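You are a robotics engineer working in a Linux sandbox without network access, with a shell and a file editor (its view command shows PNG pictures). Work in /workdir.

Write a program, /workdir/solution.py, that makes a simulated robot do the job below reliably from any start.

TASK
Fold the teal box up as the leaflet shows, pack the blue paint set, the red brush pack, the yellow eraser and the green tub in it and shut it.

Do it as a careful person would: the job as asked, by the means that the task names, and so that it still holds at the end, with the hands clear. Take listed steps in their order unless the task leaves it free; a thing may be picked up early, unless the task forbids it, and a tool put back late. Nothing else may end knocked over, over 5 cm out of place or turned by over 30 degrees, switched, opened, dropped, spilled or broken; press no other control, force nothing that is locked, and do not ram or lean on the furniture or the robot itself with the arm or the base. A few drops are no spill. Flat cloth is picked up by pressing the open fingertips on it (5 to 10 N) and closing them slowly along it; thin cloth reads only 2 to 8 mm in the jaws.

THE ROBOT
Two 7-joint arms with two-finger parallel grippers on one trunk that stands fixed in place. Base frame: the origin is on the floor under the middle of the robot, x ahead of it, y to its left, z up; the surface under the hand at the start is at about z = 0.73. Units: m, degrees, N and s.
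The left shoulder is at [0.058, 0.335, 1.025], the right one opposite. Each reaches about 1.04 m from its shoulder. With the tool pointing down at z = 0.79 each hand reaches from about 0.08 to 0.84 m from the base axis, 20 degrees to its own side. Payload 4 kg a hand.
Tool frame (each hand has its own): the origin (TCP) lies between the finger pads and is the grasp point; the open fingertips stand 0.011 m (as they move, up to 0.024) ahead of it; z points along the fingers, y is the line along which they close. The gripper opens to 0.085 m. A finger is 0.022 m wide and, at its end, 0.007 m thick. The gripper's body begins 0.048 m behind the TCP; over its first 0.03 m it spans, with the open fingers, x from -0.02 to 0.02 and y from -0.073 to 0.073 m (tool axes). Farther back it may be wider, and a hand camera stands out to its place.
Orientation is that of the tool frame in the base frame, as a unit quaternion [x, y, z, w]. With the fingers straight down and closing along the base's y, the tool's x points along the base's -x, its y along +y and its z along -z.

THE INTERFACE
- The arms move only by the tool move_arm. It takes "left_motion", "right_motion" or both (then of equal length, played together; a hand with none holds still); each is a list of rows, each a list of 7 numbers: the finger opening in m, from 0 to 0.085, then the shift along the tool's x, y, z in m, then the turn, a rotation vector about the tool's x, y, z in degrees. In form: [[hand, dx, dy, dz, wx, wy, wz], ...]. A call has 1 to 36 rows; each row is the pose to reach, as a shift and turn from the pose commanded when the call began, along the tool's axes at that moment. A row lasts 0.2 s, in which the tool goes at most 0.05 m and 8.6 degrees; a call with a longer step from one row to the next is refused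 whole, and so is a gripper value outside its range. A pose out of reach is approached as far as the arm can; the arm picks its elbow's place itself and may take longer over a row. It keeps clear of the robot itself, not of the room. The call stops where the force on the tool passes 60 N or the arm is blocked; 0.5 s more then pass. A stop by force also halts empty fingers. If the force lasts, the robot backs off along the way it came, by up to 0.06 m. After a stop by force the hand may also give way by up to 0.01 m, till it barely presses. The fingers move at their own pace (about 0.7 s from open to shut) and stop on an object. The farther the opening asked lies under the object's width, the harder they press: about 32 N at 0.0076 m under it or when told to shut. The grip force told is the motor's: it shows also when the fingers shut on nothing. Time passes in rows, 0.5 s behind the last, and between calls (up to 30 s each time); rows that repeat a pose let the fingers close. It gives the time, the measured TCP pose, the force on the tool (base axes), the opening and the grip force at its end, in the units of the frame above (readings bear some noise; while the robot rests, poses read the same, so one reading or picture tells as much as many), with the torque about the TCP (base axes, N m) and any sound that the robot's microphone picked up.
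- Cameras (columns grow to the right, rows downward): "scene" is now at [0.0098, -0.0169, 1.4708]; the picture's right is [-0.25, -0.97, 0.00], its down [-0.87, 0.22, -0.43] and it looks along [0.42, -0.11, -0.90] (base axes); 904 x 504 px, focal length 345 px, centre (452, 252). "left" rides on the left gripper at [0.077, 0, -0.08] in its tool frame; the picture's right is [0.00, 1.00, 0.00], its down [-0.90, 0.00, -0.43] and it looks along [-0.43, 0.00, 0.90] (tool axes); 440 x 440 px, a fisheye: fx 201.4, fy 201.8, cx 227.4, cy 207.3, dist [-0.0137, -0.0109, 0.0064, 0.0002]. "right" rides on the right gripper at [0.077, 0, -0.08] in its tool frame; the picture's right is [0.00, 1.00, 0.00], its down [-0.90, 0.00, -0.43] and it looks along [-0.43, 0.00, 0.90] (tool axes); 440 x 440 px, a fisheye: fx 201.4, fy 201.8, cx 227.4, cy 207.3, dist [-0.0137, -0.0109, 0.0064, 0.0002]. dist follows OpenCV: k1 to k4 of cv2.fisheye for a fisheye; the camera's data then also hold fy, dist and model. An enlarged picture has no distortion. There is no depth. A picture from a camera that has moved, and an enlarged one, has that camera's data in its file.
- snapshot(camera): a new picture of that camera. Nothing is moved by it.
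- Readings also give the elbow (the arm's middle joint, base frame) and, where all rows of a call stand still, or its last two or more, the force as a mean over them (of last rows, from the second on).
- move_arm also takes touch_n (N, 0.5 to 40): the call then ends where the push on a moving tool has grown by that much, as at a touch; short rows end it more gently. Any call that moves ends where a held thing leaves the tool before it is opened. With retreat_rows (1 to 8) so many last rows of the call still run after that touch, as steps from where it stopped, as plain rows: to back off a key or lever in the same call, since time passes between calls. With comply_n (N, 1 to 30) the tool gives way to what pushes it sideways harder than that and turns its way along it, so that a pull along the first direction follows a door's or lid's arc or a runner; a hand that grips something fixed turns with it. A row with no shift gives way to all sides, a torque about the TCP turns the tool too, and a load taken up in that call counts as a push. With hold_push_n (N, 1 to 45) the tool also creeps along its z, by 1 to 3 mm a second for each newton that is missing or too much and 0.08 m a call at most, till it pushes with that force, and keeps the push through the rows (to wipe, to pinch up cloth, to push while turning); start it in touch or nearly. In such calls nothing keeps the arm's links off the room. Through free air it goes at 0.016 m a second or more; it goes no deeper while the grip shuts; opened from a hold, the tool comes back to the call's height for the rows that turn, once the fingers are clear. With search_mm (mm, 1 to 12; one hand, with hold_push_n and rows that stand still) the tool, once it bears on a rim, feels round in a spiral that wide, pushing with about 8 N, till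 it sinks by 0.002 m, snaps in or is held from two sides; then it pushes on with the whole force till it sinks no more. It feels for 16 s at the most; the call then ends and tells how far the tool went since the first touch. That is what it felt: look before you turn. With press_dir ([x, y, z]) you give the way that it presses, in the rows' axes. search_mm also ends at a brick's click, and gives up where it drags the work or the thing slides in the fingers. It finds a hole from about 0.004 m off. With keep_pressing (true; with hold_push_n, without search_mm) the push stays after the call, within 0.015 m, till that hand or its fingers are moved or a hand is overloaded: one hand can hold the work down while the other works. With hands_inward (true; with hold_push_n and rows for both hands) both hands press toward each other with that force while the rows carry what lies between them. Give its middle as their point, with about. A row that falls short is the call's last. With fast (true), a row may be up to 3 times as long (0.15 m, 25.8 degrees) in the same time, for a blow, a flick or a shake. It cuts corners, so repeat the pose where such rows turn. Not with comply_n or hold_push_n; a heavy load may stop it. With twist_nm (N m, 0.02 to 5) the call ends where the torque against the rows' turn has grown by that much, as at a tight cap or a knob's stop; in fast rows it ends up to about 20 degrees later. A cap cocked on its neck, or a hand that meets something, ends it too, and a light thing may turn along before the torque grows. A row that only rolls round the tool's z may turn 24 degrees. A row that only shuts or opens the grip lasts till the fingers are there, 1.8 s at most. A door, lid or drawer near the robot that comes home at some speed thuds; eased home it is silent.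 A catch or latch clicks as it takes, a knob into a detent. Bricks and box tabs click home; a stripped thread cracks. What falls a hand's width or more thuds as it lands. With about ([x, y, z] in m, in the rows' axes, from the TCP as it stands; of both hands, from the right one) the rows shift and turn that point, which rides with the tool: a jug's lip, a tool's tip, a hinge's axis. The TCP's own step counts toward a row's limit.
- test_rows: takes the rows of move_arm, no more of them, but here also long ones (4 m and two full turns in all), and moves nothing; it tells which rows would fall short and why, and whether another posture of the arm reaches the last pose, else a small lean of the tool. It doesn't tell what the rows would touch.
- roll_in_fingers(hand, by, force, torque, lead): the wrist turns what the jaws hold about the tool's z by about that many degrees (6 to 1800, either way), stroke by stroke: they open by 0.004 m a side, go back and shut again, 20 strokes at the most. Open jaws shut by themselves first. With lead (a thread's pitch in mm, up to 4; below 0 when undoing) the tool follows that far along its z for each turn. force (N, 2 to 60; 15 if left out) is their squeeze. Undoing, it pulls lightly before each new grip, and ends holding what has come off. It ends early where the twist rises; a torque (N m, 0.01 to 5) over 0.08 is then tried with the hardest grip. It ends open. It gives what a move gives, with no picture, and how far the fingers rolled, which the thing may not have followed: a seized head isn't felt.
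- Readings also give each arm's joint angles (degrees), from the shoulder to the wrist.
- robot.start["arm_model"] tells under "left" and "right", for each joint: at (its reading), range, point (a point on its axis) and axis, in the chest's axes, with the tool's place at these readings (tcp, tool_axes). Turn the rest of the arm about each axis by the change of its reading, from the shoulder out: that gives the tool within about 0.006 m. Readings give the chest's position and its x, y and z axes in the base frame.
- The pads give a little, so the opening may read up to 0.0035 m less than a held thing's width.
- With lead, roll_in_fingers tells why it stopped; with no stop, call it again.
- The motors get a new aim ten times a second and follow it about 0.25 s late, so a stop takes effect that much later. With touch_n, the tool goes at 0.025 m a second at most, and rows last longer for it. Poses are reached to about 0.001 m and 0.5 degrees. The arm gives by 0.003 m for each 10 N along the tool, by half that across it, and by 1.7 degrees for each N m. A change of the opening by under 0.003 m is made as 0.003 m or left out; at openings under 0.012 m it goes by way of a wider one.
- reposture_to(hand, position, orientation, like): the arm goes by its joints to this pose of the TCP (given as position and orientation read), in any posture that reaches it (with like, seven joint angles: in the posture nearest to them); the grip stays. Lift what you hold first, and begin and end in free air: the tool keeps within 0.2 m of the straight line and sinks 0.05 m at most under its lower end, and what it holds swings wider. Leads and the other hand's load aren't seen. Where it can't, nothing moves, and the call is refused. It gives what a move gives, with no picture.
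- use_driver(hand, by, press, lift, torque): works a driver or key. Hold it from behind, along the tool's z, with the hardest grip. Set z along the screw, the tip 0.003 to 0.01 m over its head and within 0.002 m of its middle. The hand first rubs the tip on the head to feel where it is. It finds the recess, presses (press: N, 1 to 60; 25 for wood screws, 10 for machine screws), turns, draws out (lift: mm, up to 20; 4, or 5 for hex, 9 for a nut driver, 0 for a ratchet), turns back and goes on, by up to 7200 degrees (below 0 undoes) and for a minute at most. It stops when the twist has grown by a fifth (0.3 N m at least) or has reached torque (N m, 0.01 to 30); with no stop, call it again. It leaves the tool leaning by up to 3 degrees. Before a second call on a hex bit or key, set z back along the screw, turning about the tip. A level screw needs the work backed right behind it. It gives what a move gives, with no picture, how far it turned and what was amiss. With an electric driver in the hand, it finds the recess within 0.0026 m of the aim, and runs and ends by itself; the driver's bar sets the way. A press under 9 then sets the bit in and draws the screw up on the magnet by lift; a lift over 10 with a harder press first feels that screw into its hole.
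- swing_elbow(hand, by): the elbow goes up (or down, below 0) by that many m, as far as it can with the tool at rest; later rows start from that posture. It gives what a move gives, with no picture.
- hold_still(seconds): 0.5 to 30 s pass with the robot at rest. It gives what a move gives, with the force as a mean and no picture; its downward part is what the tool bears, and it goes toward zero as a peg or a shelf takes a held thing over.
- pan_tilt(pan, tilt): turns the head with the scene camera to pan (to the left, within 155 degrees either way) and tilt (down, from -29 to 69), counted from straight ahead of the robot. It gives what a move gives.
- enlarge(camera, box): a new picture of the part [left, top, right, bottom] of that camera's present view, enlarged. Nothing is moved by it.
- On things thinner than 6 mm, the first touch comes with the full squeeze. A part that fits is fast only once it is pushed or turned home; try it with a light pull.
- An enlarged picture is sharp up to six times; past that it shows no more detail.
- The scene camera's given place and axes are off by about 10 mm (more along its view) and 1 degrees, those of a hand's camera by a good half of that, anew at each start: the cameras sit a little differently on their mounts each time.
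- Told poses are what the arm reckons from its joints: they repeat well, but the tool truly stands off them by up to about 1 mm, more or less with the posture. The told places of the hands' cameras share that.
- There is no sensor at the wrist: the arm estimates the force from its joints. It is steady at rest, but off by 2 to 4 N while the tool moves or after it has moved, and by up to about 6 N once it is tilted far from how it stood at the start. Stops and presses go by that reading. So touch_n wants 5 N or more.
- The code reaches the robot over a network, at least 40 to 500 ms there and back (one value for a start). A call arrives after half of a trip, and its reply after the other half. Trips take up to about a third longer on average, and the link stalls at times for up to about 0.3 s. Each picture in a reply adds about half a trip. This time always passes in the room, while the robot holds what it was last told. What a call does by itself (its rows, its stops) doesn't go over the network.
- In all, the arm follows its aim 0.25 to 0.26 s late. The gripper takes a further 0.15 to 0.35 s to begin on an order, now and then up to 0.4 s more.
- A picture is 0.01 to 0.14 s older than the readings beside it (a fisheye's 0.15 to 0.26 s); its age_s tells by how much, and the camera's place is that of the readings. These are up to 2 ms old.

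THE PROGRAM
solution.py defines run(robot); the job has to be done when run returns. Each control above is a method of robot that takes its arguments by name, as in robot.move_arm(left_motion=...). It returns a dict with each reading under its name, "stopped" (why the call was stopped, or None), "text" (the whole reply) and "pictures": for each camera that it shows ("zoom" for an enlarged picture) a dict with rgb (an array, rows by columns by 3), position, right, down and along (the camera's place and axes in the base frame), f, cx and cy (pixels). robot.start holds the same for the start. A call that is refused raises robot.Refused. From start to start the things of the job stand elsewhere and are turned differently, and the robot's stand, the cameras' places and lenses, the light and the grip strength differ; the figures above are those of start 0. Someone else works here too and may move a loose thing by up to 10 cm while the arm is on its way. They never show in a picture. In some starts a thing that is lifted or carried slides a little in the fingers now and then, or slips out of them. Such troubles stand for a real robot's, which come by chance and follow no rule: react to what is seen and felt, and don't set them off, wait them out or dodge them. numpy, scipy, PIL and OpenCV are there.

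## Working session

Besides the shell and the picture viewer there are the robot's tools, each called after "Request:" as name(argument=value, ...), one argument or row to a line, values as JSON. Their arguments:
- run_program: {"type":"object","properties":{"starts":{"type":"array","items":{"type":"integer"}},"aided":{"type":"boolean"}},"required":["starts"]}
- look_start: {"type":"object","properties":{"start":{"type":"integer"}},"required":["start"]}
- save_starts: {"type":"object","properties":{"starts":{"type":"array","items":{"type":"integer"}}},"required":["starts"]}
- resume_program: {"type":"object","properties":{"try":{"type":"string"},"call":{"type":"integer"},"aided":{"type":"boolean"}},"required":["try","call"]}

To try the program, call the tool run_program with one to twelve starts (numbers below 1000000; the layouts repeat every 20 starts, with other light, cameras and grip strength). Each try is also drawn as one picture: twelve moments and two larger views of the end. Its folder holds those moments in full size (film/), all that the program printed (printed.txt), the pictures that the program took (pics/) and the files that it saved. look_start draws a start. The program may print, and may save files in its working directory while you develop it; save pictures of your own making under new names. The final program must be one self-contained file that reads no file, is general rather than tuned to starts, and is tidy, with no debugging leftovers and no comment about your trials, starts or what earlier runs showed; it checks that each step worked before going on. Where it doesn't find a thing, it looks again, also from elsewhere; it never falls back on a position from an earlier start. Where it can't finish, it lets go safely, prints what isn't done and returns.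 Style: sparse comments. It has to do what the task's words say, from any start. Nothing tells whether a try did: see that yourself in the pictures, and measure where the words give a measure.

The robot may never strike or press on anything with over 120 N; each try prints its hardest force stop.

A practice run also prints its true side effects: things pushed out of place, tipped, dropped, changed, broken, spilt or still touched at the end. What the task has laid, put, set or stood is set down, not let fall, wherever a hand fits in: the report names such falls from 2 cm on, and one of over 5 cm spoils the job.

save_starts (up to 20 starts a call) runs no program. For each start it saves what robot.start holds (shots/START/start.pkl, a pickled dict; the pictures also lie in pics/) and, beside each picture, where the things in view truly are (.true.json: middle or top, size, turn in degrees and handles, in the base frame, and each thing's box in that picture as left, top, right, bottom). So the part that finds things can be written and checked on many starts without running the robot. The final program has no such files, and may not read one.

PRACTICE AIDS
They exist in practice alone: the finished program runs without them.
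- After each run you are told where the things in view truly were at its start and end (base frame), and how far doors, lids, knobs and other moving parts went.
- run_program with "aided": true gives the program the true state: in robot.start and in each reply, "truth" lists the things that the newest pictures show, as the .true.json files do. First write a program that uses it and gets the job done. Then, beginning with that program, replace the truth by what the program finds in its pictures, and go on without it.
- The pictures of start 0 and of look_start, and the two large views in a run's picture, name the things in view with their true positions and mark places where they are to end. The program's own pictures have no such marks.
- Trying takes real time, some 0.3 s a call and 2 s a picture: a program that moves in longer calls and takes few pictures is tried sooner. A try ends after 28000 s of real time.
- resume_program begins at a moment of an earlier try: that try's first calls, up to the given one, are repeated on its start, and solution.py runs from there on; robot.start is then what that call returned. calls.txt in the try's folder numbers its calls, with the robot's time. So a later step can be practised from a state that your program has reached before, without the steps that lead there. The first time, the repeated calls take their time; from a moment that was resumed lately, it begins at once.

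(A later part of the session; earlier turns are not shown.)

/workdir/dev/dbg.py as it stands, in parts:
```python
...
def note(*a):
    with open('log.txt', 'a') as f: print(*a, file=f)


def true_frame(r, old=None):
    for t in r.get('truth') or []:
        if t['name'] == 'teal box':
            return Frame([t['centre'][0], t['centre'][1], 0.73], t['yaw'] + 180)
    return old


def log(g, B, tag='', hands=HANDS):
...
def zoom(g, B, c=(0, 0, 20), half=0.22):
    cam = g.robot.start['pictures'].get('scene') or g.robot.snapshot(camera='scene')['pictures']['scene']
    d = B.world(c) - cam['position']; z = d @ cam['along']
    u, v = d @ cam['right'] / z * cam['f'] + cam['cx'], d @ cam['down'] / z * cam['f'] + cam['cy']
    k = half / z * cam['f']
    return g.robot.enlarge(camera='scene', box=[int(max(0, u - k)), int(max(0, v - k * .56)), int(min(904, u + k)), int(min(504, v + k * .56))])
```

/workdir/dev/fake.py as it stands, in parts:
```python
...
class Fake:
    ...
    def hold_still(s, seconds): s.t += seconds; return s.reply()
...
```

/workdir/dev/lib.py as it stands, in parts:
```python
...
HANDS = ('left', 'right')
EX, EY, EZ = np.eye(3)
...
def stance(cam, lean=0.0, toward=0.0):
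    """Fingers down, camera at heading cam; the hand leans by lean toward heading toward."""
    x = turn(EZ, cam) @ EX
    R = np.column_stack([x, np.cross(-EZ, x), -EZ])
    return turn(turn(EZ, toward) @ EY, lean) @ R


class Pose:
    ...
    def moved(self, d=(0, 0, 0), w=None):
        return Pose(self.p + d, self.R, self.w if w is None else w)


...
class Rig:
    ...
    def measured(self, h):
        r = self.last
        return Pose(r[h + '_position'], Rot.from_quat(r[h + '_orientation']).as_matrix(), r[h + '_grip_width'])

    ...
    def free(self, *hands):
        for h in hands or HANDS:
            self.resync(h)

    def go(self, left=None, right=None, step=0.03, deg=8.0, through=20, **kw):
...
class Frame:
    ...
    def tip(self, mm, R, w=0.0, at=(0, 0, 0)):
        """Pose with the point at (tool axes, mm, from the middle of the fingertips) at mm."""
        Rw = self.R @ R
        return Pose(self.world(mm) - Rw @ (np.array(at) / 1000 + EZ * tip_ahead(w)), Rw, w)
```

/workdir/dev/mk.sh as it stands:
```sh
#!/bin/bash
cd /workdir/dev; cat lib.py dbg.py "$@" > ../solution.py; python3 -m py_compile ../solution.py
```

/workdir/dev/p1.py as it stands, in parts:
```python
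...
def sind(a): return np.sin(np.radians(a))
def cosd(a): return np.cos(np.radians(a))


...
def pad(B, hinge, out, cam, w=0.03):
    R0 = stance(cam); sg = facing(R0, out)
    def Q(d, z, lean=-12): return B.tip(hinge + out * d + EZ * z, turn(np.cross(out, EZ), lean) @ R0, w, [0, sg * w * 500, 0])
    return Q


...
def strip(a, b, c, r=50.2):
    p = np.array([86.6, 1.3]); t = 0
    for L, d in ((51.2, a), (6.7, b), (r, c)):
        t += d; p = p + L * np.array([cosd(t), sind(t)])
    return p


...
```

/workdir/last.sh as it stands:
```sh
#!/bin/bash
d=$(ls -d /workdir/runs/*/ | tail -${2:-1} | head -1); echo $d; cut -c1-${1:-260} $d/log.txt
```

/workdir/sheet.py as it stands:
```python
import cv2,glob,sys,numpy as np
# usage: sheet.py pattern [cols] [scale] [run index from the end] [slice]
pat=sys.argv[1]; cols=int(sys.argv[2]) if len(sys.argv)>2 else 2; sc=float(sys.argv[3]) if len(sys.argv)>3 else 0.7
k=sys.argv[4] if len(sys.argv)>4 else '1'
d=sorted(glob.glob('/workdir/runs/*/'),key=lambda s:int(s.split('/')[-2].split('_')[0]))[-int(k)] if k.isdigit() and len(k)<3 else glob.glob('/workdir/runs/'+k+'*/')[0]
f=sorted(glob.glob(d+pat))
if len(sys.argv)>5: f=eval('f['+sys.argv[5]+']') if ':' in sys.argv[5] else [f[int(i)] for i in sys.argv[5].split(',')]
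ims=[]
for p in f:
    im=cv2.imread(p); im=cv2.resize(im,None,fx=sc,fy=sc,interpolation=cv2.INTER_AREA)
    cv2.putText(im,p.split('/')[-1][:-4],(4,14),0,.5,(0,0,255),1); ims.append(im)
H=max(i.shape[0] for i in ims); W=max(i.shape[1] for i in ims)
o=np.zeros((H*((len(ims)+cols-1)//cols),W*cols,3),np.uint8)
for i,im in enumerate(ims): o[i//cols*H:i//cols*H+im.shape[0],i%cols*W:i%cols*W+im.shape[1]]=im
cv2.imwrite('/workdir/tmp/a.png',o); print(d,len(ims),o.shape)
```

View /workdir/tmp/a.png

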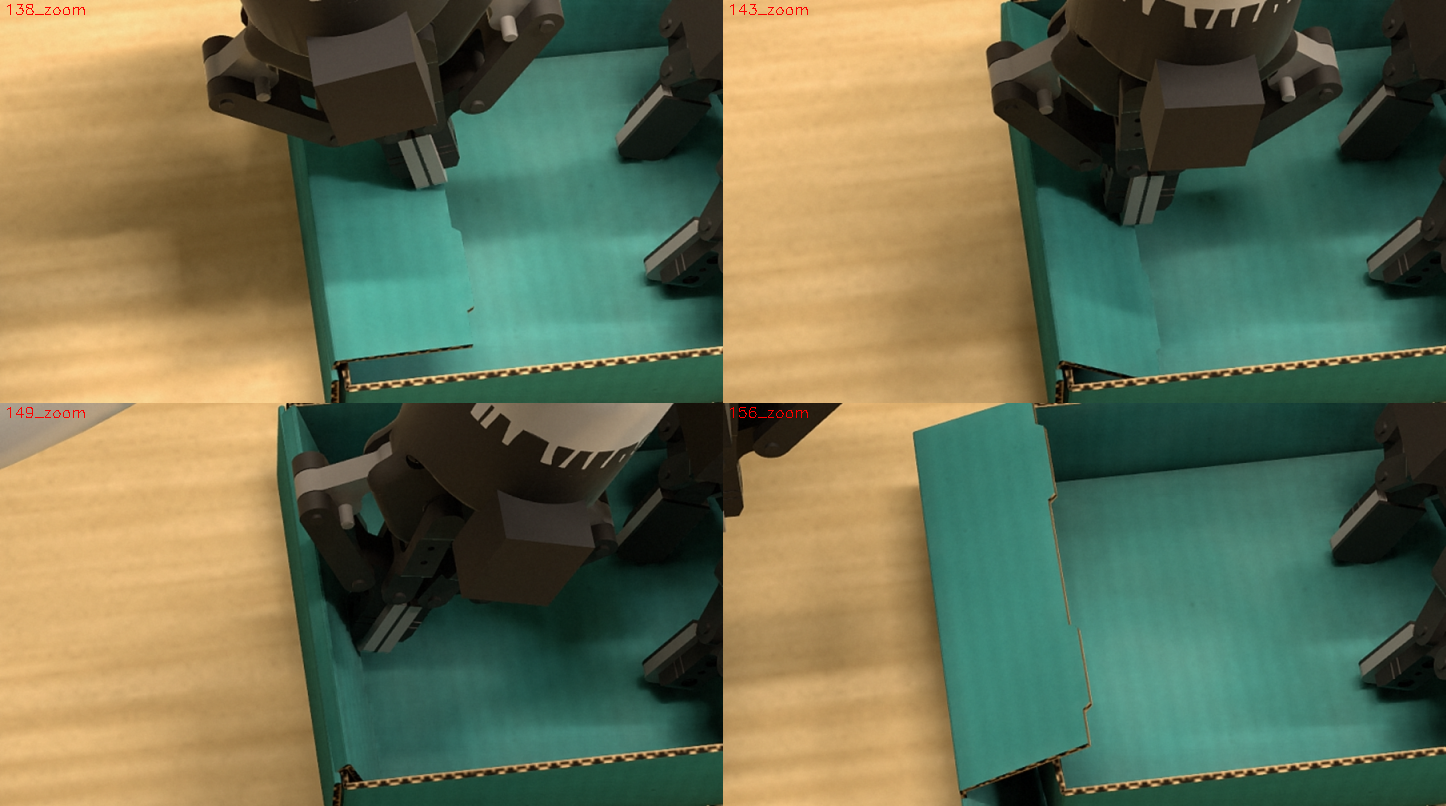

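```bash
cd /workdir && sed -n '84,125p' runs/035_start1/calls.txt | cut -c1-150; cat dev/fake.py
```

```text
84 224.2 s hold_still
85 227.3 s move_arm
86 228.8 s move_arm
87 230.1 s move_arm
88 231.5 s move_arm
89 232.6 s move_arm
90 233.8 s move_arm
91 236.1 s move_arm
92 237.9 s move_arm
93 239.4 s move_arm
94 241.4 s move_arm
95 242.8 s move_arm
96 246.5 s hold_still
97 248.6 s move_arm
98 250.4 s move_arm
99 254.3 s move_arm
100 255.8 s move_arm
101 257.4 s move_arm
102 258.9 s move_arm
103 260.1 s move_arm
104 261.4 s move_arm
105 263.4 s move_arm
106 263.6 s snapshot
107 263.8 s enlarge
108 265.0 s move_arm
109 266.2 s move_arm
110 267.5 s move_arm
111 267.6 s snapshot
112 267.9 s enlarge
113 269.0 s move_arm
114 270.1 s move_arm
115 271.1 s move_arm
116 272.2 s move_arm
117 272.4 s snapshot
118 272.6 s enlarge
119 273.6 s move_arm
120 274.4 s move_arm
121 280.1 s hold_still
122 283.7 s move_arm
123 285.7 s move_arm
124 285.9 s snapshot
125 286.1 s enlarge
"""Kinematic dry run: python3 dev/fake.py [start] [xc yc]"""
import sys, json, glob, pickle, runpy, os, copy, traceback, numpy as np
from scipy.spatial.transform import Rotation as Rot
from scipy.spatial import cKDTree
sys.path.insert(0, '/workdir/dev'); from arm import Arm
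NAMES = 'right side,left side,right front ear,left front ear,right back ear,left back ear,front wall,wall top,inner wall,back wall,lid,lid flap,right lid wing,left lid wing'.split(',')
def box(x, y, z, n=5):
    g = np.stack(np.meshgrid(*[np.linspace(a, b, max(2, int(abs(b - a) / 9) + 1)) for a, b in (x, y, z)]), -1).reshape(-1, 3); return g
def cloud(w):
    w = w * 500; t = 24 - 13 * (w / 42.5) ** 2
    P = [box((-19, 19), (-40, 40), (-100, -48)), box((-52, -29), (-17, 17), (-118, -82)), box((64, 97), (-14, 14), (-112, -81)), box((35, 78), (-45, 45), (-162, -134))]
    a = np.linspace(0, 6.28, 20)
    P += [np.c_[39 * np.cos(a), 39 * np.sin(a), 0 * a + z] for z in range(-350, -95, 12)]
    for s in (-1, 1):
        P += [box((-11, 11), (s * w, s * (w + 12)), (t - 37, t))]
        for k in np.linspace(0, 1, 6):
            P += [box((-17, 17), (s * ((w + 25) * (1 - k) + (61 + w / 5) * k),) * 2, ((t - 49) * (1 - k) + (-62 - w / 2) * k,) * 2)]
    return np.vstack(P) / 1000
class Fake:
    class Refused(Exception): pass
    def __init__(s, n, at=None):
        s.start = pickle.load(open(f'/workdir/shots/{n}/start.pkl', 'rb'))
        T = json.load(open(glob.glob(f'/workdir/shots/{n}/pics/*scene*.true.json')[0]))['things']
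        T = [t for t in T if 'now' not in t] + [{'name': 'teal box ' + k, 'now': 70.0} for k in NAMES]
        if at:
            b = [t for t in T if t['name'] == 'teal box'][0]; b['centre'][:2] = at[:2]; b['yaw'] = -180 + (at[2] if len(at) > 2 else 0)
        s.start['truth'] = T; s.st = dict(s.start); s.t = 0; s.n = 0; s.seen = set()
        s.arm = {h: Arm(s.start, h) for h in ('left', 'right')}
        s.q = {h: np.array(s.start[h + '_joint angles']) for h in s.arm}
        s.P = {h: (np.array(s.start[h + '_position']), Rot.from_quat(s.start[h + '_orientation']).as_matrix(), 0.085) for h in s.arm}
    def warn(s, kind, msg):
        where = '>'.join('%s:%d' % (f.name, f.lineno) for f in traceback.extract_stack() if 'solution' in f.filename and f.name not in ('go', 'jump'))
        if (kind, where) not in s.seen: s.seen.add((kind, where)); print('call', s.n, kind, msg, where)
    def check(s, hs):
        for h in hs:
            p, R, w = s.P[h]; s.q[h], e = s.arm[h].ik(p, R, s.q[h])
            if e > 0.002: s.warn('reach ' + h, '%.3f q%s' % (e, np.round(s.q[h]).tolist()))
        C = {h: cloud(s.P[h][2]) @ s.P[h][1].T + s.P[h][0] for h in s.P}
        d = cKDTree(C['left']).query(C['right'])[0].min()
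        if d < 0.015: s.warn('hands', '%.0f mm' % (d * 1000))
    def reply(s):
        s.n += 1; r = dict(s.st); r.update(clock=s.t, stopped=None, text='', pictures={})
        for h, (p, R, w) in s.P.items():
            r[h + '_position'] = p.tolist(); r[h + '_orientation'] = Rot.from_matrix(R).as_quat().tolist(); r[h + '_grip_width'] = w; r[h + '_joint angles'] = s.q[h].tolist()
        return r
    def move_arm(s, left_motion=None, right_motion=None, **kw):
        M = {h: np.array(m) for h, m in (('left', left_motion), ('right', right_motion)) if m is not None}; P0 = dict(s.P)
        n = len(next(iter(M.values()))); assert 1 <= n <= 36 and all(len(m) == n for m in M.values())
        for i in range(n):
            for h, m in M.items():
                p, R, _ = P0[h]; p2, R2 = p + R @ m[i, 1:4], R @ Rot.from_rotvec(m[i, 4:], degrees=True).as_matrix()
                rv = Rot.from_matrix(s.P[h][1].T @ R2).as_rotvec(degrees=True)
                assert np.linalg.norm(p2 - s.P[h][0]) < 0.0501 and (np.linalg.norm(rv) < 8.6 or np.linalg.norm(rv[:2]) < 1e-3 and abs(rv[2]) < 24) and 0 <= m[i, 0] <= 0.085
                s.P[h] = (p2, R2, m[i, 0])
            if i % 2 == (n - 1) % 2: s.check(M)
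        s.t += n * 0.2 + 0.8; return s.reply()
    def reposture_to(s, hand, position, orientation, like=None):
        s.P[hand] = (np.array(position), Rot.from_quat(orientation).as_matrix(), s.P[hand][2])
        if like is not None: s.q[hand] = np.array(like)
        s.check([hand]); s.t += 4; return s.reply()
    def hold_still(s, seconds): s.t += seconds; return s.reply()
    def pan_tilt(s, pan, tilt): return s.reply()
    def snapshot(s, camera): return {'pictures': {camera: s.start['pictures'][camera]}, 'text': ''}
    def enlarge(s, camera, box): return {'pictures': {'zoom': s.start['pictures']['scene']}, 'text': ''}
if __name__ == '__main__':
    os.makedirs('/workdir/tmp/dry', exist_ok=True); os.chdir('/workdir/tmp/dry'); open('log.txt', 'w')
    f = Fake(int(sys.argv[1]) if len(sys.argv) > 1 else 19, [float(v) for v in sys.argv[2:]] or [0.42, -0.17])
    if os.environ.get('RES'):
        for h, sg in (('left', 1), ('right', -1)):
            R = np.array([[0, sg, 0], [sg, 0, 0], [0, 0, -1.]])
            r = f.reposture_to(h, [0.45, -0.15 + 0.15 * sg, 0.85], Rot.from_matrix(R).as_quat(), [0, 40, 0, 90, 0, 60, -100])
        r['truth'] = f.start['truth']; r['pictures'] = f.start['pictures']; f.start = r
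    runpy.run_path('/workdir/solution.py')['run'](f); print('dry ok: %d calls, %.0f s' % (f.n, f.t))
```

```bash
cd /workdir && cat > dev/e10.py <<'EOF'


def edge(B, p, side, lean=0, w=0.05):
    """The lower edge of the fingers' side (+1: toward the front) at p (y, z)."""
    return B.tip([0, p[0], p[1]], stance(90, -lean, 90), w, [side * 11, 0, 0])


def face(F, T, I, r):
    t = F + T + I
    return strip(F, T, I, r) + 1.3 * np.array([sind(t), -cosd(t)])


def run(robot):
    g = Rig(robot); g.last = robot.hold_still(seconds=0.5); g.free('left'); B = true_frame(g.last); L_ = ('left',)
    Q = pad(B, np.zeros(3), EY, 0)
    g.go(left=[Q(*face(F, 5, I, 39), -15) for F, I in ((70, 35), (45, 25))] + [Q(175, 80), Q(175, 120)], step=0.015); g.free('left'); log(g, B, 'off', L_)
    g.go(left=[edge(B, (175, 110), -1), edge(B, (175, 70), -1)])
    g.go(left=[edge(B, face(*a), -1) for a in ((50, 0, 25, 35), (75, 5, 30, 32), (90, 8, 38, 28))], step=0.01); log(g, B, 'up', L_)
    g.go(left=edge(B, face(90, 8, 38, 10), -1), step=0.007); log(g, B, 'r10', L_)
    for p in ((77, 62), (74, 57), (71, 52), (69, 47), (68, 42), (68, 38)):
        g.go(left=edge(B, p, -1), step=0.003); log(g, B, 'T%d,%d' % p, L_)
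    g.last = robot.hold_still(seconds=2); log(g, B, 'held', L_)
    zoom(g, B, (0, 70, 20), half=0.14)
    g.go(left=[edge(B, (84, 53), 1), edge(B, face(90, 80, 25, 30), 1)], step=0.007); log(g, B, 'slid', L_)
    for I, lean, r in ((45, 5, 33), (60, 10, 36), (75, 15, 38), (90, 15, 38), (100, 15, 38), (110, 15, 38)):
        g.go(left=edge(B, face(90, 88, I, r), 1, lean), step=0.005, deg=3); log(g, B, 'I%d' % I, L_)
    g.last = g.robot.hold_still(seconds=2); log(g, B, 'held', L_)
    g.go(left=[edge(B, (50, 20), 1, 15), edge(B, (40, 120), 1, 0)], step=0.01); log(g, B, 'off', L_)
    g.go(left=B.tip([0, 200, 120], stance(90), 0.05))
    zoom(g, B, (0, 70, 20), half=0.14)
EOF
dev/mk.sh p1.py e10.py && RES=1 python3 dev/fake.py 1 0.45 -0.17
```

```text
call 22 hands 6 mm run:394
dry ok: 24 calls, 49 s
```

Request:
resume_program(
  try="035_start1",
  call=102,
  aided=true,
)

```text
start 1: the program ran to its end; ended at 300 s after 27 calls; force stops 0; side effects: starter box is still touched; starter box right back ear is still touched; starter box left back ear is still touched; picture: runs/037_start1/film.png
truly, at the start (base frame, m): teal box middle [0.472, -0.249, 0.731], turned 142.0 degrees; blue paint set middle [0.421, 0.212, 0.752], turned 36.0 degrees; teal box inside top [0.471, -0.251, 0.733], turned 142.0 degrees; red brush pack middle [0.37, 0.283, 0.751], turned 36.0 degrees; yellow eraser middle [0.444, 0.108, 0.751], turned 36.0 degrees; green tub middle [0.512, 0.157, 0.76], turned 36.0 degrees; teal box front wall middle [0.541, -0.161, 0.731], turned to -0.0 degrees (shut 90.0, open 0.0); starter goods board middle [0.428, 0.202, 0.736], turned 36.0 degrees; teal box wall top middle [0.559, -0.138, 0.731], turned to -0.0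 degrees (shut 90.0, open 0.0); teal box inner wall middle [0.577, -0.116, 0.731], turned to -0.0 degrees (shut 90.0, open 0.0); teal box right front ear middle [0.457, -0.095, 0.731], turned to -0.0 degrees (shut 90.0, open 0.0); teal box right side middle [0.388, -0.184, 0.731], turned to -0.0 degrees (shut 90.0, open 0.0); teal box left front ear middle [0.626, -0.227, 0.731], turned to -0.0 degrees (shut 90.0, open 0.0); teal box left side middle [0.557, -0.315, 0.731], turned to -0.0 degrees (shut 90.0, open 0.0); teal box back wall middle [0.403, -0.338, 0.731], turned to -0.0 degrees (shut 90.0, open 0.0); teal box right back ear middle [0.319, -0.272, 0.731], turned to 0.0 degrees (shut 90.0, open 0.0)
truly, at the end (base frame, m): teal box middle [0.454, -0.159, 0.731], turned 179.0 degrees; blue paint set middle [0.421, 0.212, 0.752], turned 36.0 degrees; teal box inside top [0.454, -0.16, 0.733], turned 179.0 degrees; red brush pack middle [0.37, 0.283, 0.751], turned 36.0 degrees; yellow eraser middle [0.443, 0.108, 0.751], turned 36.0 degrees; green tub middle [0.512, 0.157, 0.76], turned 36.0 degrees; teal box back wall middle [0.452, -0.271, 0.731], turned to 0.0 degrees (shut 90.0, open 0.0); teal box left back ear middle [0.51, -0.257, 0.758], turned to 60.1 degrees (shut 90.0, open 0.0); teal box right back ear middle [0.394, -0.254, 0.758], turned to 61.7 degrees (shut 90.0, open 0.0); teal box left side middle [0.536, -0.16, 0.757], turned to 87.8 degrees (shut 90.0, open 0.0); teal box right side middle [0.371, -0.157, 0.757], turned to 87.3 degrees (shut 90.0, open 0.0); teal box wall top middle [0.456, -0.041, 0.775], turned to 43.5 degrees (shut 90.0, open 0.0); teal box inner wall middle [0.455, -0.063, 0.792], turned to 52.2 degrees (shut 90.0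, open 0.0); teal box front wall middle [0.455, -0.056, 0.752], turned to 52.3 degrees (shut 90.0, open 0.0); teal box lid middle [0.45, -0.378, 0.731], turned to -0.0 degrees (shut 90.0, open 0.0); teal box right front ear middle [0.402, -0.072, 0.758], turned to 85.3 degrees (shut 90.0, open 0.0)
truly, parts that move: teal box front wall turns from 90 (shut) to 0 (open) degrees: -0 at the start, -0.1 to 91.1 on the way, 52.3 at the end; teal box wall top turns from 90 (shut) to 0 (open) degrees: -0 at the start, -1.6 to 78.3 on the way, 43.5 at the end; teal box inner wall turns from 90 (shut) to 0 (open) degrees: -0 at the start, -0 to 92.2 on the way, 52.2 at the end; teal box right front ear turns from 90 (shut) to 0 (open) degrees: -0 at the start, -0 to 98 on the way, 85.3 at the end; teal box right side turns from 90 (shut) to 0 (open) degrees: -0 at the start, -0 to 88.4 on the way, 87.3 at the end; teal box left front ear turns from 90 (shut) to 0 (open) degrees: -0 at the start, -0 to 100.4 on the way, 85.8 at the end; teal box left side turns from 90 (shut) to 0 (open) degrees: -0 at the start, -0 to 88.4 on the way, 87.8 at the end; teal box back wall turns from 90 (shut) to 0 (open) degrees: -0 at the start, -0 to -0 on the way, 0 at the end
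```

```bash
cd /workdir && ./last.sh
```

```text
/workdir/runs/037_start1/
off        t263 | L [0.1,160.0,122.5] e[0.0,0.0,0.0] F[-0.2,2.2,-2.3] w29.9 | box [0, 0, 1] y0 t0 Sn85 Sf86 EFn85 EFf85 EBn80 EBf79 F44 T1.2 I25 Wf0.3
up         t270 | L [0.0,77.7,80.1] e[0.0,0.3,0.6] F[-0.7,3.9,2.5] w49.9 | box [1, 0, 1] y0 t0 Sn84 Sf86 EFn90 EFf90 EBn80 EBf79 F90 T7.1 I38 Wf0.3
r10        t271 | L [-0.2,89.8,69.2] e[-0.3,-0.6,2.1] F[0.5,0.6,2.0] w50.4 | box [1, 0, 1] y0 t0 Sn84 Sf86 EFn90 EFf90 EBn80 EBf79 F90 T6.4 I36 Wf0.3
T77,62     t272 | L [0.1,87.7,67.0] e[0.1,-0.3,5.0] F[-0.8,2.5,7.2] w50.4 | box [1, 0, 1] y0 t0 Sn84 Sf86 EFn91 EFf90 EBn80 EBf79 F90 T10 I42 Wf0.3
T74,57     t274 | L [0.2,83.8,62.9] e[0.2,-1.1,5.8] F[0.1,3.5,8.8] w50.8 | box [1, 0, 1] y0 t0 Sn84 Sf86 EFn91 EFf91 EBn80 EBf79 F91 T21 I53 Wf0.3
T71,52     t274 | L [0.5,81.2,58.6] e[0.5,-0.7,6.4] F[-2.0,2.7,10.4] w51.3 | box [1, 0, 1] y0 t0 Sn84 Sf86 EFn93 EFf94 EBn80 EBf79 F91 T39 I50 Wf0.3
T69,47     t276 | L [0.7,79.6,57.2] e[0.7,-0.3,9.9] F[-3.0,4.3,15.1] w51.9 | box [1, 0, 1] y0 t0 Sn84 Sf85 EFn96 EFf98 EBn80 EBf79 F91 T54 I37 Wf0.3
T68,42     t277 | L [0.9,79.1,56.6] e[0.9,0.1,14.0] F[-3.9,6.9,22.5] w53.2 | box [1, 0, 1] y0 t0 Sn84 Sf85 EFn97 EFf100 EBn80 EBf79 F91 T59 I33 Wf0.3
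T68,38     t278 | L [1.2,78.8,56.2] e[1.3,-0.1,17.5] F[-4.8,8.0,27.7] w53.9 | box [1, 0, 1] y0 t0 Sn84 Sf85 EFn98 EFf100 EBn80 EBf79 F91 T61 I31 Wf0.3
held       t280 | L [1.1,78.9,55.9] e[1.2,0.0,17.2] F[-4.6,7.6,27.0] w53.9 | box [1, 0, 1] y0 t0 Sn85 Sf85 EFn98 EFf100 EBn80 EBf79 F91 T64 I27
slid       t284 | L [0.0,39.1,46.3] e[0.0,-0.7,-0.8] F[2.2,1.5,2.5] w49.9 | box [1, 0, 1] y0 t0 Sn86 Sf86 EFn95 EFf95 EBn80 EBf79 F91 T63 I45
I45        t286 | L [0.4,42.3,31.1] e[0.5,-1.6,0.8] F[1.1,1.1,2.8] w50.4 | box [1, 0, 1] y0 t0 Sn87 Sf87 EFn94 EFf94 EBn80 EBf79 F90 T64 I69
I60        t287 | L [0.1,47.5,21.1] e[0.1,-1.3,0.2] F[1.4,-1.0,1.4] w49.9 | box [1, 0, 1] y0 t0 Sn88 Sf88 EFn89 EFf89 EBn80 EBf79 F88 T76 I71
I75        t288 | L [-0.1,54.3,14.0] e[-0.1,-2.5,0.1] F[0.5,-1.7,2.2] w49.9 | box [1, 1, 1] y0 t0 Sn88 Sf88 EFn90 EFf90 EBn80 EBf79 F88 T78 I80
I90        t289 | L [-0.5,63.9,10.5] e[-0.5,-2.6,-1.4] F[-0.0,-3.4,-1.3] w49.9 | box [1, 4, 1] y0 t0 Sn88 Sf88 EFn90 EFf90 EBn79 EBf77 F89 T78 I90
I100       t290 | L [-0.3,69.2,11.1] e[-0.3,-3.8,-0.9] F[0.8,-4.7,-0.4] w49.9 | box [1, 9, 1] y0 t0 Sn88 Sf88 EFn90 EFf90 EBn71 EBf70 F89 T78 I91
I110       t291 | L [-0.7,74.9,12.0] e[-0.7,-4.6,-1.3] F[1.6,-5.4,-1.1] w49.9 | box [1, 14, 1] y0 t0 Sn88 Sf88 EFn90 EFf90 EBn62 EBf61 F89 T77 I92
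held       t294 | L [-0.7,75.6,12.1] e[-0.7,-3.9,-1.2] F[1.3,-5.6,-1.5] w49.9 | box [1, 15, 1] y0 t0 Sn88 Sf88 EFn90 EFf90 EBn61 EBf60 F89 T77 I92
off        t298 | L [0.3,28.5,118.8] e[0.2,-0.5,-1.1] F[0.2,1.2,-1.6] w49.9 | box [1, 14, 1] y0 t0 Sn88 Sf88 EFn86 EFf86 EBn62 EBf60 F52 T44 I52
```

```bash
cd /workdir && sed -n '100,135p' runs/037_start1/calls.txt | cut -c1-150 | tr '\n' ';'; python3 sheet.py 'pics/*zoom.png' 2 0.8
```

```text
100 255.8 s move_arm;101 257.4 s move_arm;102 258.9 s move_arm;103 260.0 s hold_still;104 263.4 s move_arm;105 266.9 s move_arm;106 270.1 s move_arm;107 271.4 s move_arm;108 272.4 s move_arm;109 273.5 s move_arm;110 274.5 s move_arm;111 275.6 s move_arm;112 276.6 s move_arm;113 277.7 s move_arm;114 280.4 s hold_still;115 280.5 s snapshot;116 280.8 s enlarge;117 282.8 s move_arm;118 284.5 s move_arm;119 285.9 s move_arm;120 287.0 s move_arm;121 288.1 s move_arm;122 289.1 s move_arm;123 290.2 s move_arm;124 291.2 s move_arm;125 293.9 s hold_still;126 297.7 s move_arm;127 299.6 s move_arm;128 299.7 s snapshot;129 300.0 s enlarge;/workdir/runs/037_start1/ 2 (403, 1446, 3)
```

View /workdir/tmp/a.png

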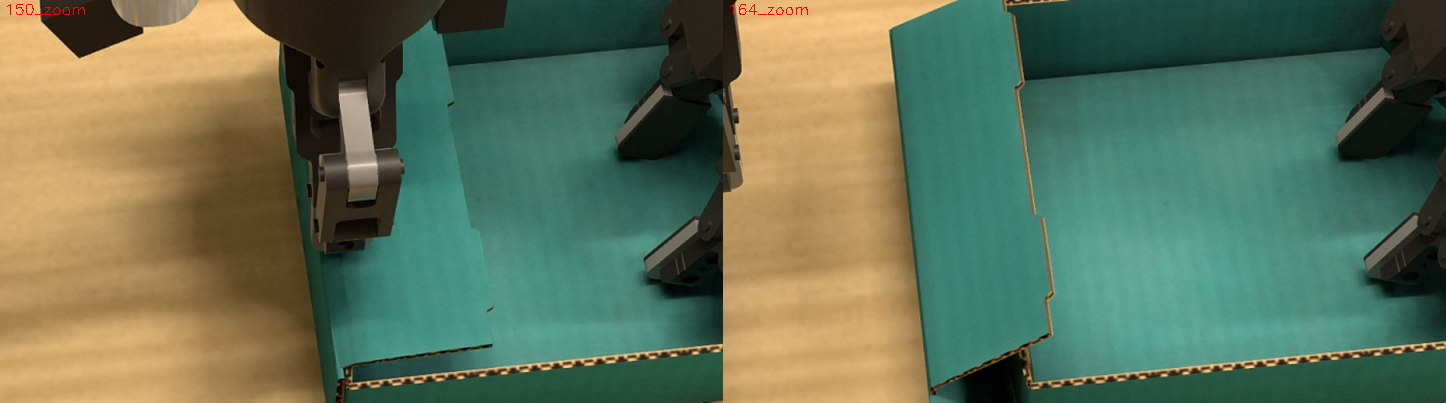

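```bash
cd /workdir && python3 - <<'EOF'
s=open('dev/e10.py').read()
s=s[:s.index('def run')]
open('dev/p2.py','w').write(s)
open('dev/e11.py','w').write('''
def run(robot):
    g = Rig(robot); g.last = robot.hold_still(seconds=0.5); g.free('left'); B = true_frame(g.last); L_ = HANDS
    log(g, B, 'start')
    for I, lean, r in ((75, 15, 38), (90, 15, 38), (100, 15, 38)):
        g.go(left=edge(B, face(90, 88, I, r), 1, lean), step=0.005, deg=3); log(g, B, 'I%d' % I, L_)
    g.free('right')
    g.go(right=g.cmd['right'].moved((0, 0, -0.012)), step=0.004); log(g, B, 'press', L_)
    for I, lean, r in ((110, 15, 38), (120, 15, 42), (130, 15, 48)):
        g.go(left=edge(B, face(90, 88, I, r), 1, lean), step=0.005, deg=3); log(g, B, 'I%d' % I, L_)
    g.last = g.robot.hold_still(seconds=2); log(g, B, 'held', L_)
    g.go(left=[edge(B, (50, 20), 1, 15), edge(B, (40, 120), 1, 0)], step=0.01); log(g, B, 'off', L_)
    g.go(left=B.tip([0, 200, 120], stance(90), 0.05))
    zoom(g, B, (0, 70, 20), half=0.14)
''')
EOF
dev/mk.sh p1.py p2.py e11.py
```

```text
(no output)
```

Request:
resume_program(
  try="037_start1",
  call=120,
  aided=true,
)

```text
start 1: the program ran to its end; ended at 305 s after 13 calls; force stops 0; side effects: starter box is still touched; starter box right back ear is still touched; starter box left back ear is still touched; picture: runs/038_start1/film.png
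truly, at the start (base frame, m): teal box middle [0.472, -0.249, 0.731], turned 142.0 degrees; blue paint set middle [0.421, 0.212, 0.752], turned 36.0 degrees; teal box inside top [0.471, -0.251, 0.733], turned 142.0 degrees; red brush pack middle [0.37, 0.283, 0.751], turned 36.0 degrees; yellow eraser middle [0.444, 0.108, 0.751], turned 36.0 degrees; green tub middle [0.512, 0.157, 0.76], turned 36.0 degrees; teal box front wall middle [0.541, -0.161, 0.731], turned to -0.0 degrees (shut 90.0, open 0.0); starter goods board middle [0.428, 0.202, 0.736], turned 36.0 degrees; teal box wall top middle [0.559, -0.138, 0.731], turned to -0.0 degrees (shut 90.0, open 0.0); teal box inner wall middle [0.577, -0.116, 0.731], turned to -0.0 degrees (shut 90.0, open 0.0); teal box right front ear middle [0.457, -0.095, 0.731], turned to -0.0 degrees (shut 90.0, open 0.0); teal box right side middle [0.388, -0.184, 0.731], turned to -0.0 degrees (shut 90.0, open 0.0); teal box left front ear middle [0.626, -0.227, 0.731], turned to -0.0 degrees (shut 90.0, open 0.0); teal box left side middle [0.557, -0.315, 0.731], turned to -0.0 degrees (shut 90.0, open 0.0); teal box back wall middle [0.403, -0.338, 0.731], turned to -0.0 degrees (shut 90.0, open 0.0); teal box right back ear middle [0.319, -0.272, 0.731], turned to 0.0 degrees (shut 90.0, open 0.0)
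truly, at the end (base frame, m): teal box middle [0.454, -0.158, 0.731], turned 180.0 degrees; blue paint set middle [0.421, 0.212, 0.752], turned 36.0 degrees; teal box inside top [0.454, -0.16, 0.733], turned 180.0 degrees; red brush pack middle [0.37, 0.283, 0.751], turned 36.0 degrees; yellow eraser middle [0.443, 0.108, 0.751], turned 36.0 degrees; green tub middle [0.512, 0.157, 0.76], turned 36.0 degrees; teal box back wall middle [0.453, -0.27, 0.732], turned to 0.0 degrees (shut 90.0, open 0.0); teal box left back ear middle [0.51, -0.254, 0.758], turned to 64.5 degrees (shut 90.0, open 0.0); teal box right back ear middle [0.397, -0.253, 0.758], turned to 64.9 degrees (shut 90.0, open 0.0); teal box left side middle [0.537, -0.159, 0.757], turned to 88.3 degrees (shut 90.0, open 0.0); teal box right side middle [0.372, -0.157, 0.757], turned to 88.3 degrees (shut 90.0, open 0.0); teal box wall top middle [0.455, -0.075, 0.784], turned to 70.0 degrees (shut 90.0, open 0.0); teal box inner wall middle [0.455, -0.078, 0.76], turned to 108.7 degrees (shut 90.0, open 0.0); teal box front wall middle [0.455, -0.071, 0.757], turned to 89.8 degrees (shut 90.0, open 0.0); teal box lid middle [0.453, -0.377, 0.732], turned to -0.1 degrees (shut 90.0, open 0.0); teal box left front ear middle [0.508, -0.075, 0.758], turned to 89.6 degrees (shut 90.0, open 0.0)
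truly, parts that move: teal box front wall turns from 90 (shut) to 0 (open) degrees: -0 at the start, -0 to 91.1 on the way, 89.8 at the end; teal box wall top turns from 90 (shut) to 0 (open) degrees: -0 at the start, -0 to 78.1 on the way, 70 at the end; teal box inner wall turns from 90 (shut) to 0 (open) degrees: -0 at the start, -0 to 110 on the way, 108.7 at the end; teal box right front ear turns from 90 (shut) to 0 (open) degrees: -0 at the start, -0 to 98 on the way, 89.6 at the end; teal box right side turns from 90 (shut) to 0 (open) degrees: -0 at the start, -0 to 88.4 on the way, 88.3 at the end; teal box left front ear turns from 90 (shut) to 0 (open) degrees: -0 at the start, -0 to 100.4 on the way, 89.6 at the end; teal box left side turns from 90 (shut) to 0 (open) degrees: -0 at the start, -0 to 88.4 on the way, 88.3 at the end; teal box back wall turns from 90 (shut) to 0 (open) degrees: -0 at the start, -0 to 0.1 on the way, 0 at the end
```

```bash
cd /workdir && ./last.sh
```

```text
/workdir/runs/038_start1/
start      t288 | L [-0.9,47.5,21.0] e[0.0,0.0,0.0] F[1.7,-1.1,1.1] w49.9 | R [0.6,-49.5,7.3] e[0.0,0.0,0.0] F[-1.1,-1.7,2.6] w49.9 | box [0, 0, 1] y0 t0 Sn88 Sf88 EFn89 EFf89 EBn80 EBf79 F88 T76 I71
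I75        t289 | L [-0.7,56.4,13.2] e[-0.7,-0.6,-0.8] F[-0.4,-0.2,0.1] w49.9 | R [0.8,-49.1,7.2] e[0.2,0.4,-0.1] F[-1.4,-0.6,3.3] w49.9 | box [0, 1, 1] y0 t0 Sn88 Sf88 EFn90 EFf90 EBn80 EBf79 F88 T78 I83
I90        t290 | L [-0.2,65.5,11.0] e[-0.2,-1.2,-1.0] F[0.6,-3.0,-2.7] w49.9 | R [0.7,-48.9,7.3] e[0.1,0.6,0.0] F[-1.2,-0.1,4.9] w49.9 | box [0, 5, 1] y0 t0 Sn88 Sf88 EFn90 EFf90 EBn76 EBf74 F89 T78 I90
I100       t292 | L [-0.5,70.5,11.3] e[-0.4,-2.8,-0.8] F[-0.3,-4.0,0.2] w49.9 | R [0.6,-48.1,7.4] e[-0.0,1.3,0.1] F[0.2,1.9,3.9] w49.9 | box [0, 10, 1] y0 t0 Sn88 Sf88 EFn90 EFf90 EBn68 EBf68 F89 T77 I92
press      t293 | L [-0.5,70.7,11.2] e[-0.4,-2.6,-0.9] F[0.3,-4.1,0.0] w49.9 | R [1.3,-47.8,6.6] e[0.8,0.6,10.6] F[-2.3,0.6,28.8] w53.7 | box [0, 10, 1] y0 t0 Sn88 Sf88 EFn90 EFf90 EBn67 EBf66 F89 T77 I92
I110       t294 | L [-0.8,74.9,12.0] e[-0.8,-4.7,-1.3] F[2.4,-8.7,-2.5] w49.9 | R [1.4,-47.6,6.6] e[0.9,0.8,10.5] F[-2.2,0.9,28.7] w53.9 | box [0, 10, 1] y0 t0 Sn88 Sf88 EFn90 EFf90 EBn67 EBf66 F89 T71 I104
I120       t295 | L [-1.2,79.5,12.4] e[-1.2,-8.1,0.3] F[0.9,-13.2,-0.9] w49.9 | R [1.3,-47.3,6.7] e[0.8,1.1,10.6] F[-2.0,1.9,29.4] w53.9 | box [0, 11, 1] y0 t0 Sn88 Sf88 EFn90 EFf90 EBn67 EBf66 F90 T70 I110
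I130       t296 | L [-1.7,84.4,12.6] e[-1.8,-12.9,1.4] F[2.6,-20.5,-1.7] w50.4 | R [1.1,-43.1,6.8] e[0.6,5.2,10.7] F[-1.5,8.9,29.3] w53.7 | box [0, 16, 1] y0 t0 Sn88 Sf88 EFn90 EFf90 EBn65 EBf64 F90 T70 I110
held       t299 | L [-1.7,84.8,12.5] e[-1.8,-12.5,1.3] F[2.2,-19.6,-1.3] w50.4 | R [1.1,-42.5,6.8] e[0.5,5.8,10.7] F[-1.5,9.9,29.4] w53.7 | box [0, 16, 1] y0 t0 Sn88 Sf88 EFn90 EFf90 EBn65 EBf64 F90 T70 I110
off        t303 | L [0.2,29.7,118.4] e[0.3,0.7,-1.5] F[-0.1,-0.0,-3.4] w49.9 | R [1.1,-43.5,6.6] e[0.5,4.8,10.5] F[-1.5,8.2,28.6] w53.7 | box [0, 15, 1] y0 t0 Sn88 Sf88 EFn90 EFf90 EBn65 EBf64 F90 T70 I109
```

```bash
cd /workdir
tail -3 runs/038_start1/calls.txt; cat > dev/e12.py <<'EOF'

def run(robot):
    g = Rig(robot); g.last = robot.hold_still(seconds=0.5); g.free('left'); B = true_frame(g.last); L_ = HANDS
    log(g, B, 'start'); note(g.last['text']); note([k for k in g.last])
    R = stance(90)
    g.go(left=[B.tip([0, 82, 100], R, 0), B.tip([0, 82, 62], R, 0)]); g.free('left'); log(g, B, 'over')
    for z in (48, 42, 36, 30):
        g.go(left=B.tip([0, 82, z], R, 0), step=0.003); log(g, B, 'z%d' % z)
    g.last = g.robot.hold_still(seconds=4); log(g, B, 'held', L_)
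    g.go(left=[B.tip([0, 82, 120], R, 0), B.tip([0, 200, 120], R, 0)]); log(g, B, 'off')
    g.go(right=g.measured('right').moved((0, 0, 0)))
    g.free('right'); g.go(right=g.cmd['right'].moved((0, 0.03, 0.1))); log(g, B, 'off')
    zoom(g, B, (0, 70, 20), half=0.14)
EOF
dev/mk.sh p1.py p2.py e12.py
```

```text
131 304.9 s move_arm
132 305.0 s snapshot
133 305.2 s enlarge
```

Request:
resume_program(
  try="038_start1",
  call=131,
  aided=true,
)

```text
start 1: the program ran to its end; ended at 325 s after 13 calls; force stops 0; side effects: none; picture: runs/039_start1/film.png
truly, at the start (base frame, m): teal box middle [0.472, -0.249, 0.731], turned 142.0 degrees; blue paint set middle [0.421, 0.212, 0.752], turned 36.0 degrees; teal box inside top [0.471, -0.251, 0.733], turned 142.0 degrees; red brush pack middle [0.37, 0.283, 0.751], turned 36.0 degrees; yellow eraser middle [0.444, 0.108, 0.751], turned 36.0 degrees; green tub middle [0.512, 0.157, 0.76], turned 36.0 degrees; teal box front wall middle [0.541, -0.161, 0.731], turned to -0.0 degrees (shut 90.0, open 0.0); starter goods board middle [0.428, 0.202, 0.736], turned 36.0 degrees; teal box wall top middle [0.559, -0.138, 0.731], turned to -0.0 degrees (shut 90.0, open 0.0); teal box inner wall middle [0.577, -0.116, 0.731], turned to -0.0 degrees (shut 90.0, open 0.0); teal box right front ear middle [0.457, -0.095, 0.731], turned to -0.0 degrees (shut 90.0, open 0.0); teal box right side middle [0.388, -0.184, 0.731], turned to -0.0 degrees (shut 90.0, open 0.0); teal box left front ear middle [0.626, -0.227, 0.731], turned to -0.0 degrees (shut 90.0, open 0.0); teal box left side middle [0.557, -0.315, 0.731], turned to -0.0 degrees (shut 90.0, open 0.0); teal box back wall middle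 [0.403, -0.338, 0.731], turned to -0.0 degrees (shut 90.0, open 0.0); teal box right back ear middle [0.319, -0.272, 0.731], turned to 0.0 degrees (shut 90.0, open 0.0)
truly, at the end (base frame, m): teal box middle [0.455, -0.161, 0.731], turned 179.0 degrees; blue paint set middle [0.421, 0.212, 0.752], turned 36.0 degrees; teal box inside top [0.455, -0.163, 0.733], turned 179.0 degrees; red brush pack middle [0.37, 0.283, 0.751], turned 36.0 degrees; yellow eraser middle [0.443, 0.108, 0.751], turned 36.0 degrees; green tub middle [0.512, 0.157, 0.76], turned 36.0 degrees; teal box right back ear middle [0.399, -0.252, 0.757], turned to 73.1 degrees (shut 90.0, open 0.0); teal box left back ear middle [0.509, -0.256, 0.757], turned to 66.1 degrees (shut 90.0, open 0.0); teal box right side middle [0.373, -0.16, 0.757], turned to 89.3 degrees (shut 90.0, open 0.0); teal box left side middle [0.536, -0.162, 0.757], turned to 89.3 degrees (shut 90.0, open 0.0); teal box wall top middle [0.455, -0.077, 0.783], turned to 90.1 degrees (shut 90.0, open 0.0); teal box back wall middle [0.454, -0.273, 0.731], turned to -0.0 degrees (shut 90.0, open 0.0); teal box inner wall middle [0.455, -0.081, 0.757], turned to 89.1 degrees (shut 90.0, open 0.0); teal box front wall middle [0.455, -0.074, 0.757], turned to 89.4 degrees (shut 90.0, open 0.0); teal box right front ear middle [0.403, -0.077, 0.757], turned to 89.6 degrees (shut 90.0, open 0.0); starter goods board middle [0.428, 0.202, 0.736], turned 36.0 degrees
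truly, parts that move: teal box front wall turns from 90 (shut) to 0 (open) degrees: -0 at the start, -0 to 90.6 on the way, 89.4 at the end; teal box wall top turns from 90 (shut) to 0 (open) degrees: -0 at the start, -0 to 90.1 on the way, 90.1 at the end; teal box inner wall turns from 90 (shut) to 0 (open) degrees: -0 at the start, -0 to 110 on the way, 89.1 at the end; teal box right front ear turns from 90 (shut) to 0 (open) degrees: -0 at the start, -0 to 90.2 on the way, 89.6 at the end; teal box right side turns from 90 (shut) to 0 (open) degrees: -0 at the start, -0 to 89.3 on the way, 89.3 at the end; teal box left front ear turns from 90 (shut) to 0 (open) degrees: -0 at the start, -0 to 90.2 on the way, 89.6 at the end; teal box left side turns from 90 (shut) to 0 (open) degrees: -0 at the start, -0 to 89.3 on the way, 89.3 at the end; teal box back wall turns from 90 (shut) to 0 (open) degrees: -0 at the start, -0 to 0.1 on the way, -0 at the end
```

```bash
cd /workdir && ./last.sh; python3 sheet.py 'pics/*zoom.png' 2 1
```

```text
/workdir/runs/039_start1/
start      t306 | L [3.5,185.8,118.8] e[0.0,0.0,0.0] F[0.4,0.4,-1.2] w49.9 | R [0.6,-58.7,6.6] e[0.0,-0.1,0.0] F[-1.4,7.5,28.8] w53.7 | box [0, 0, 1] y0 t0 Sn88 Sf88 EFf90 EBn65 EBf64 F90 T70 I109
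clock: 306.0
left_position: [0.4575, 0.0278, 0.8699]
left_orientation: [0.714, 0.7, 0.0, -0.001]
left_wrist_force: [0.4, 0.4, -1.2]
left_mean force: [0.24, 0.3, -1.23]
left_torque: [-0.03, -0.18, -0.09]
left_grip_width: 0.0499
left_grasp_force: 0.1
left_joint angles: [42.4, 36.0, 8.4, 90.6, -6.1, 54.0, -120.8]
left_elbow: [0.247, 0.167, 1.3648]
right_position: [0.4545, -0.2254, 0.755]
right_orientation: [-0.687, 0.693, 0.154, 0.156]
right_wrist_force: [-1.4, 7.5, 28.8]
right_mean force: [-1.39, 7.62, 28.77]
right_torque: [0.11, 0.29, -0.09]
right_grip_width: 0.0537
right_grasp_force: 6.8
right_joint angles: [-16.5, 45.2, -17.4, 116.7, -33.0, 24.5, -55.9]
right_elbow: [0.343, -0.42, 1.323]
chest position: [-0.0005, 0.0002, 1.0248]
chest axes: [[1.0, 0.0, 0.0005], [0.0, 1.0, -0.0004], [-0.0005, 0.0004, 1.0]]
head pan, tilt: [-6.9, 60.0]
hardest press of base, trunk or arm so far: 71 N
stops so far: 1
['stopped', 'text', 'clock', 'left_position', 'left_orientation', 'left_wrist_force', 'left_mean force', 'left_torque', 'left_grip_width', 'left_grasp_force', 'left_joint angles', 'left_elbow', 'right_position', 'right_orientation', 'right_wrist_force', 'right
over       t308 | L [0.7,81.8,62.2] e[0.0,0.0,0.0] F[0.3,0.9,-1.6] w0.0 | R [0.7,-59.0,6.6] e[0.0,-0.4,0.0] F[-1.5,7.4,28.9] w53.7 | box [0, 0, 1] y0 t0 Sn88 Sf88 EFn90 EFf90 EBn65 EBf65 F90 T70 I109
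z48        t310 | L [0.3,80.6,54.7] e[0.2,-1.3,6.7] F[-0.1,0.1,8.5] w0.0 | R [0.6,-59.2,6.6] e[0.0,-0.5,0.0] F[-1.3,7.0,28.5] w53.7 | box [1, 0, 1] y0 t0 Sn89 Sf89 EFn90 EFf90 EBn65 EBf64 F90 T79 I100
z42        t311 | L [0.3,80.2,54.4] e[0.2,-1.6,12.4] F[-2.3,2.5,18.4] w0.0 | R [0.4,-59.3,6.7] e[-0.2,-0.6,0.1] F[-1.1,7.0,28.2] w53.7 | box [1, 0, 1] y0 t0 Sn89 Sf89 EFn90 EFf90 EBn65 EBf65 F90 T80 I99
z36        t312 | L [0.3,79.9,53.5] e[0.1,-1.9,17.5] F[-4.6,5.1,26.7] w0.0 | R [0.4,-59.3,6.7] e[-0.2,-0.6,0.1] F[-1.0,6.8,28.1] w53.7 | box [1, 0, 1] y0 t0 Sn89 Sf89 EFn90 EFf90 EBn65 EBf65 F91 T85 I94
z30        t313 | L [0.3,79.8,53.1] e[0.1,-2.0,23.1] F[-7.2,7.5,36.6] w0.0 | R [0.5,-59.2,6.7] e[-0.2,-0.6,0.1] F[-0.8,6.8,27.5] w53.7 | box [1, -1, 1] y0 t0 Sn89 Sf89 EFn90 EFf90 EBn65 EBf65 F91 T89 I90
held       t317 | L [0.5,79.5,53.0] e[0.3,-2.3,23.0] F[-6.9,7.3,36.5] w0.0 | R [0.5,-59.4,6.7] e[-0.2,-0.8,0.1] F[-0.9,6.5,27.7] w53.7 | box [1, -1, 1] y0 t0 Sn89 Sf89 EFn90 EFf90 EBn64 EBf65 F91 T90 I89
off        t319 | L [-1.1,200.9,119.4] e[-1.2,1.0,-0.6] F[0.5,0.9,-1.9] w0.0 | R [0.6,-59.7,6.6] e[0.0,-1.0,0.0] F[-1.7,6.1,29.0] w53.7 | box [1, -1, 1] y0 t0 Sn89 Sf89 EFf90 EBn64 EBf64 F89 T90 I89
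off        t324 | L [-0.4,199.9,119.1] e[-0.5,-0.1,-0.9] F[1.1,0.9,-0.7] w0.0 | R [-0.4,-29.4,106.3] e[-0.5,0.3,0.4] F[0.2,1.8,0.4] w53.9 | box [1, -3, 1] y-1 t0 Sn89 Sf89 EFn90 EFf90 EBn73 EBf66 F89 T90 I89
/workdir/runs/039_start1/ 1 (504, 1808, 3)
```

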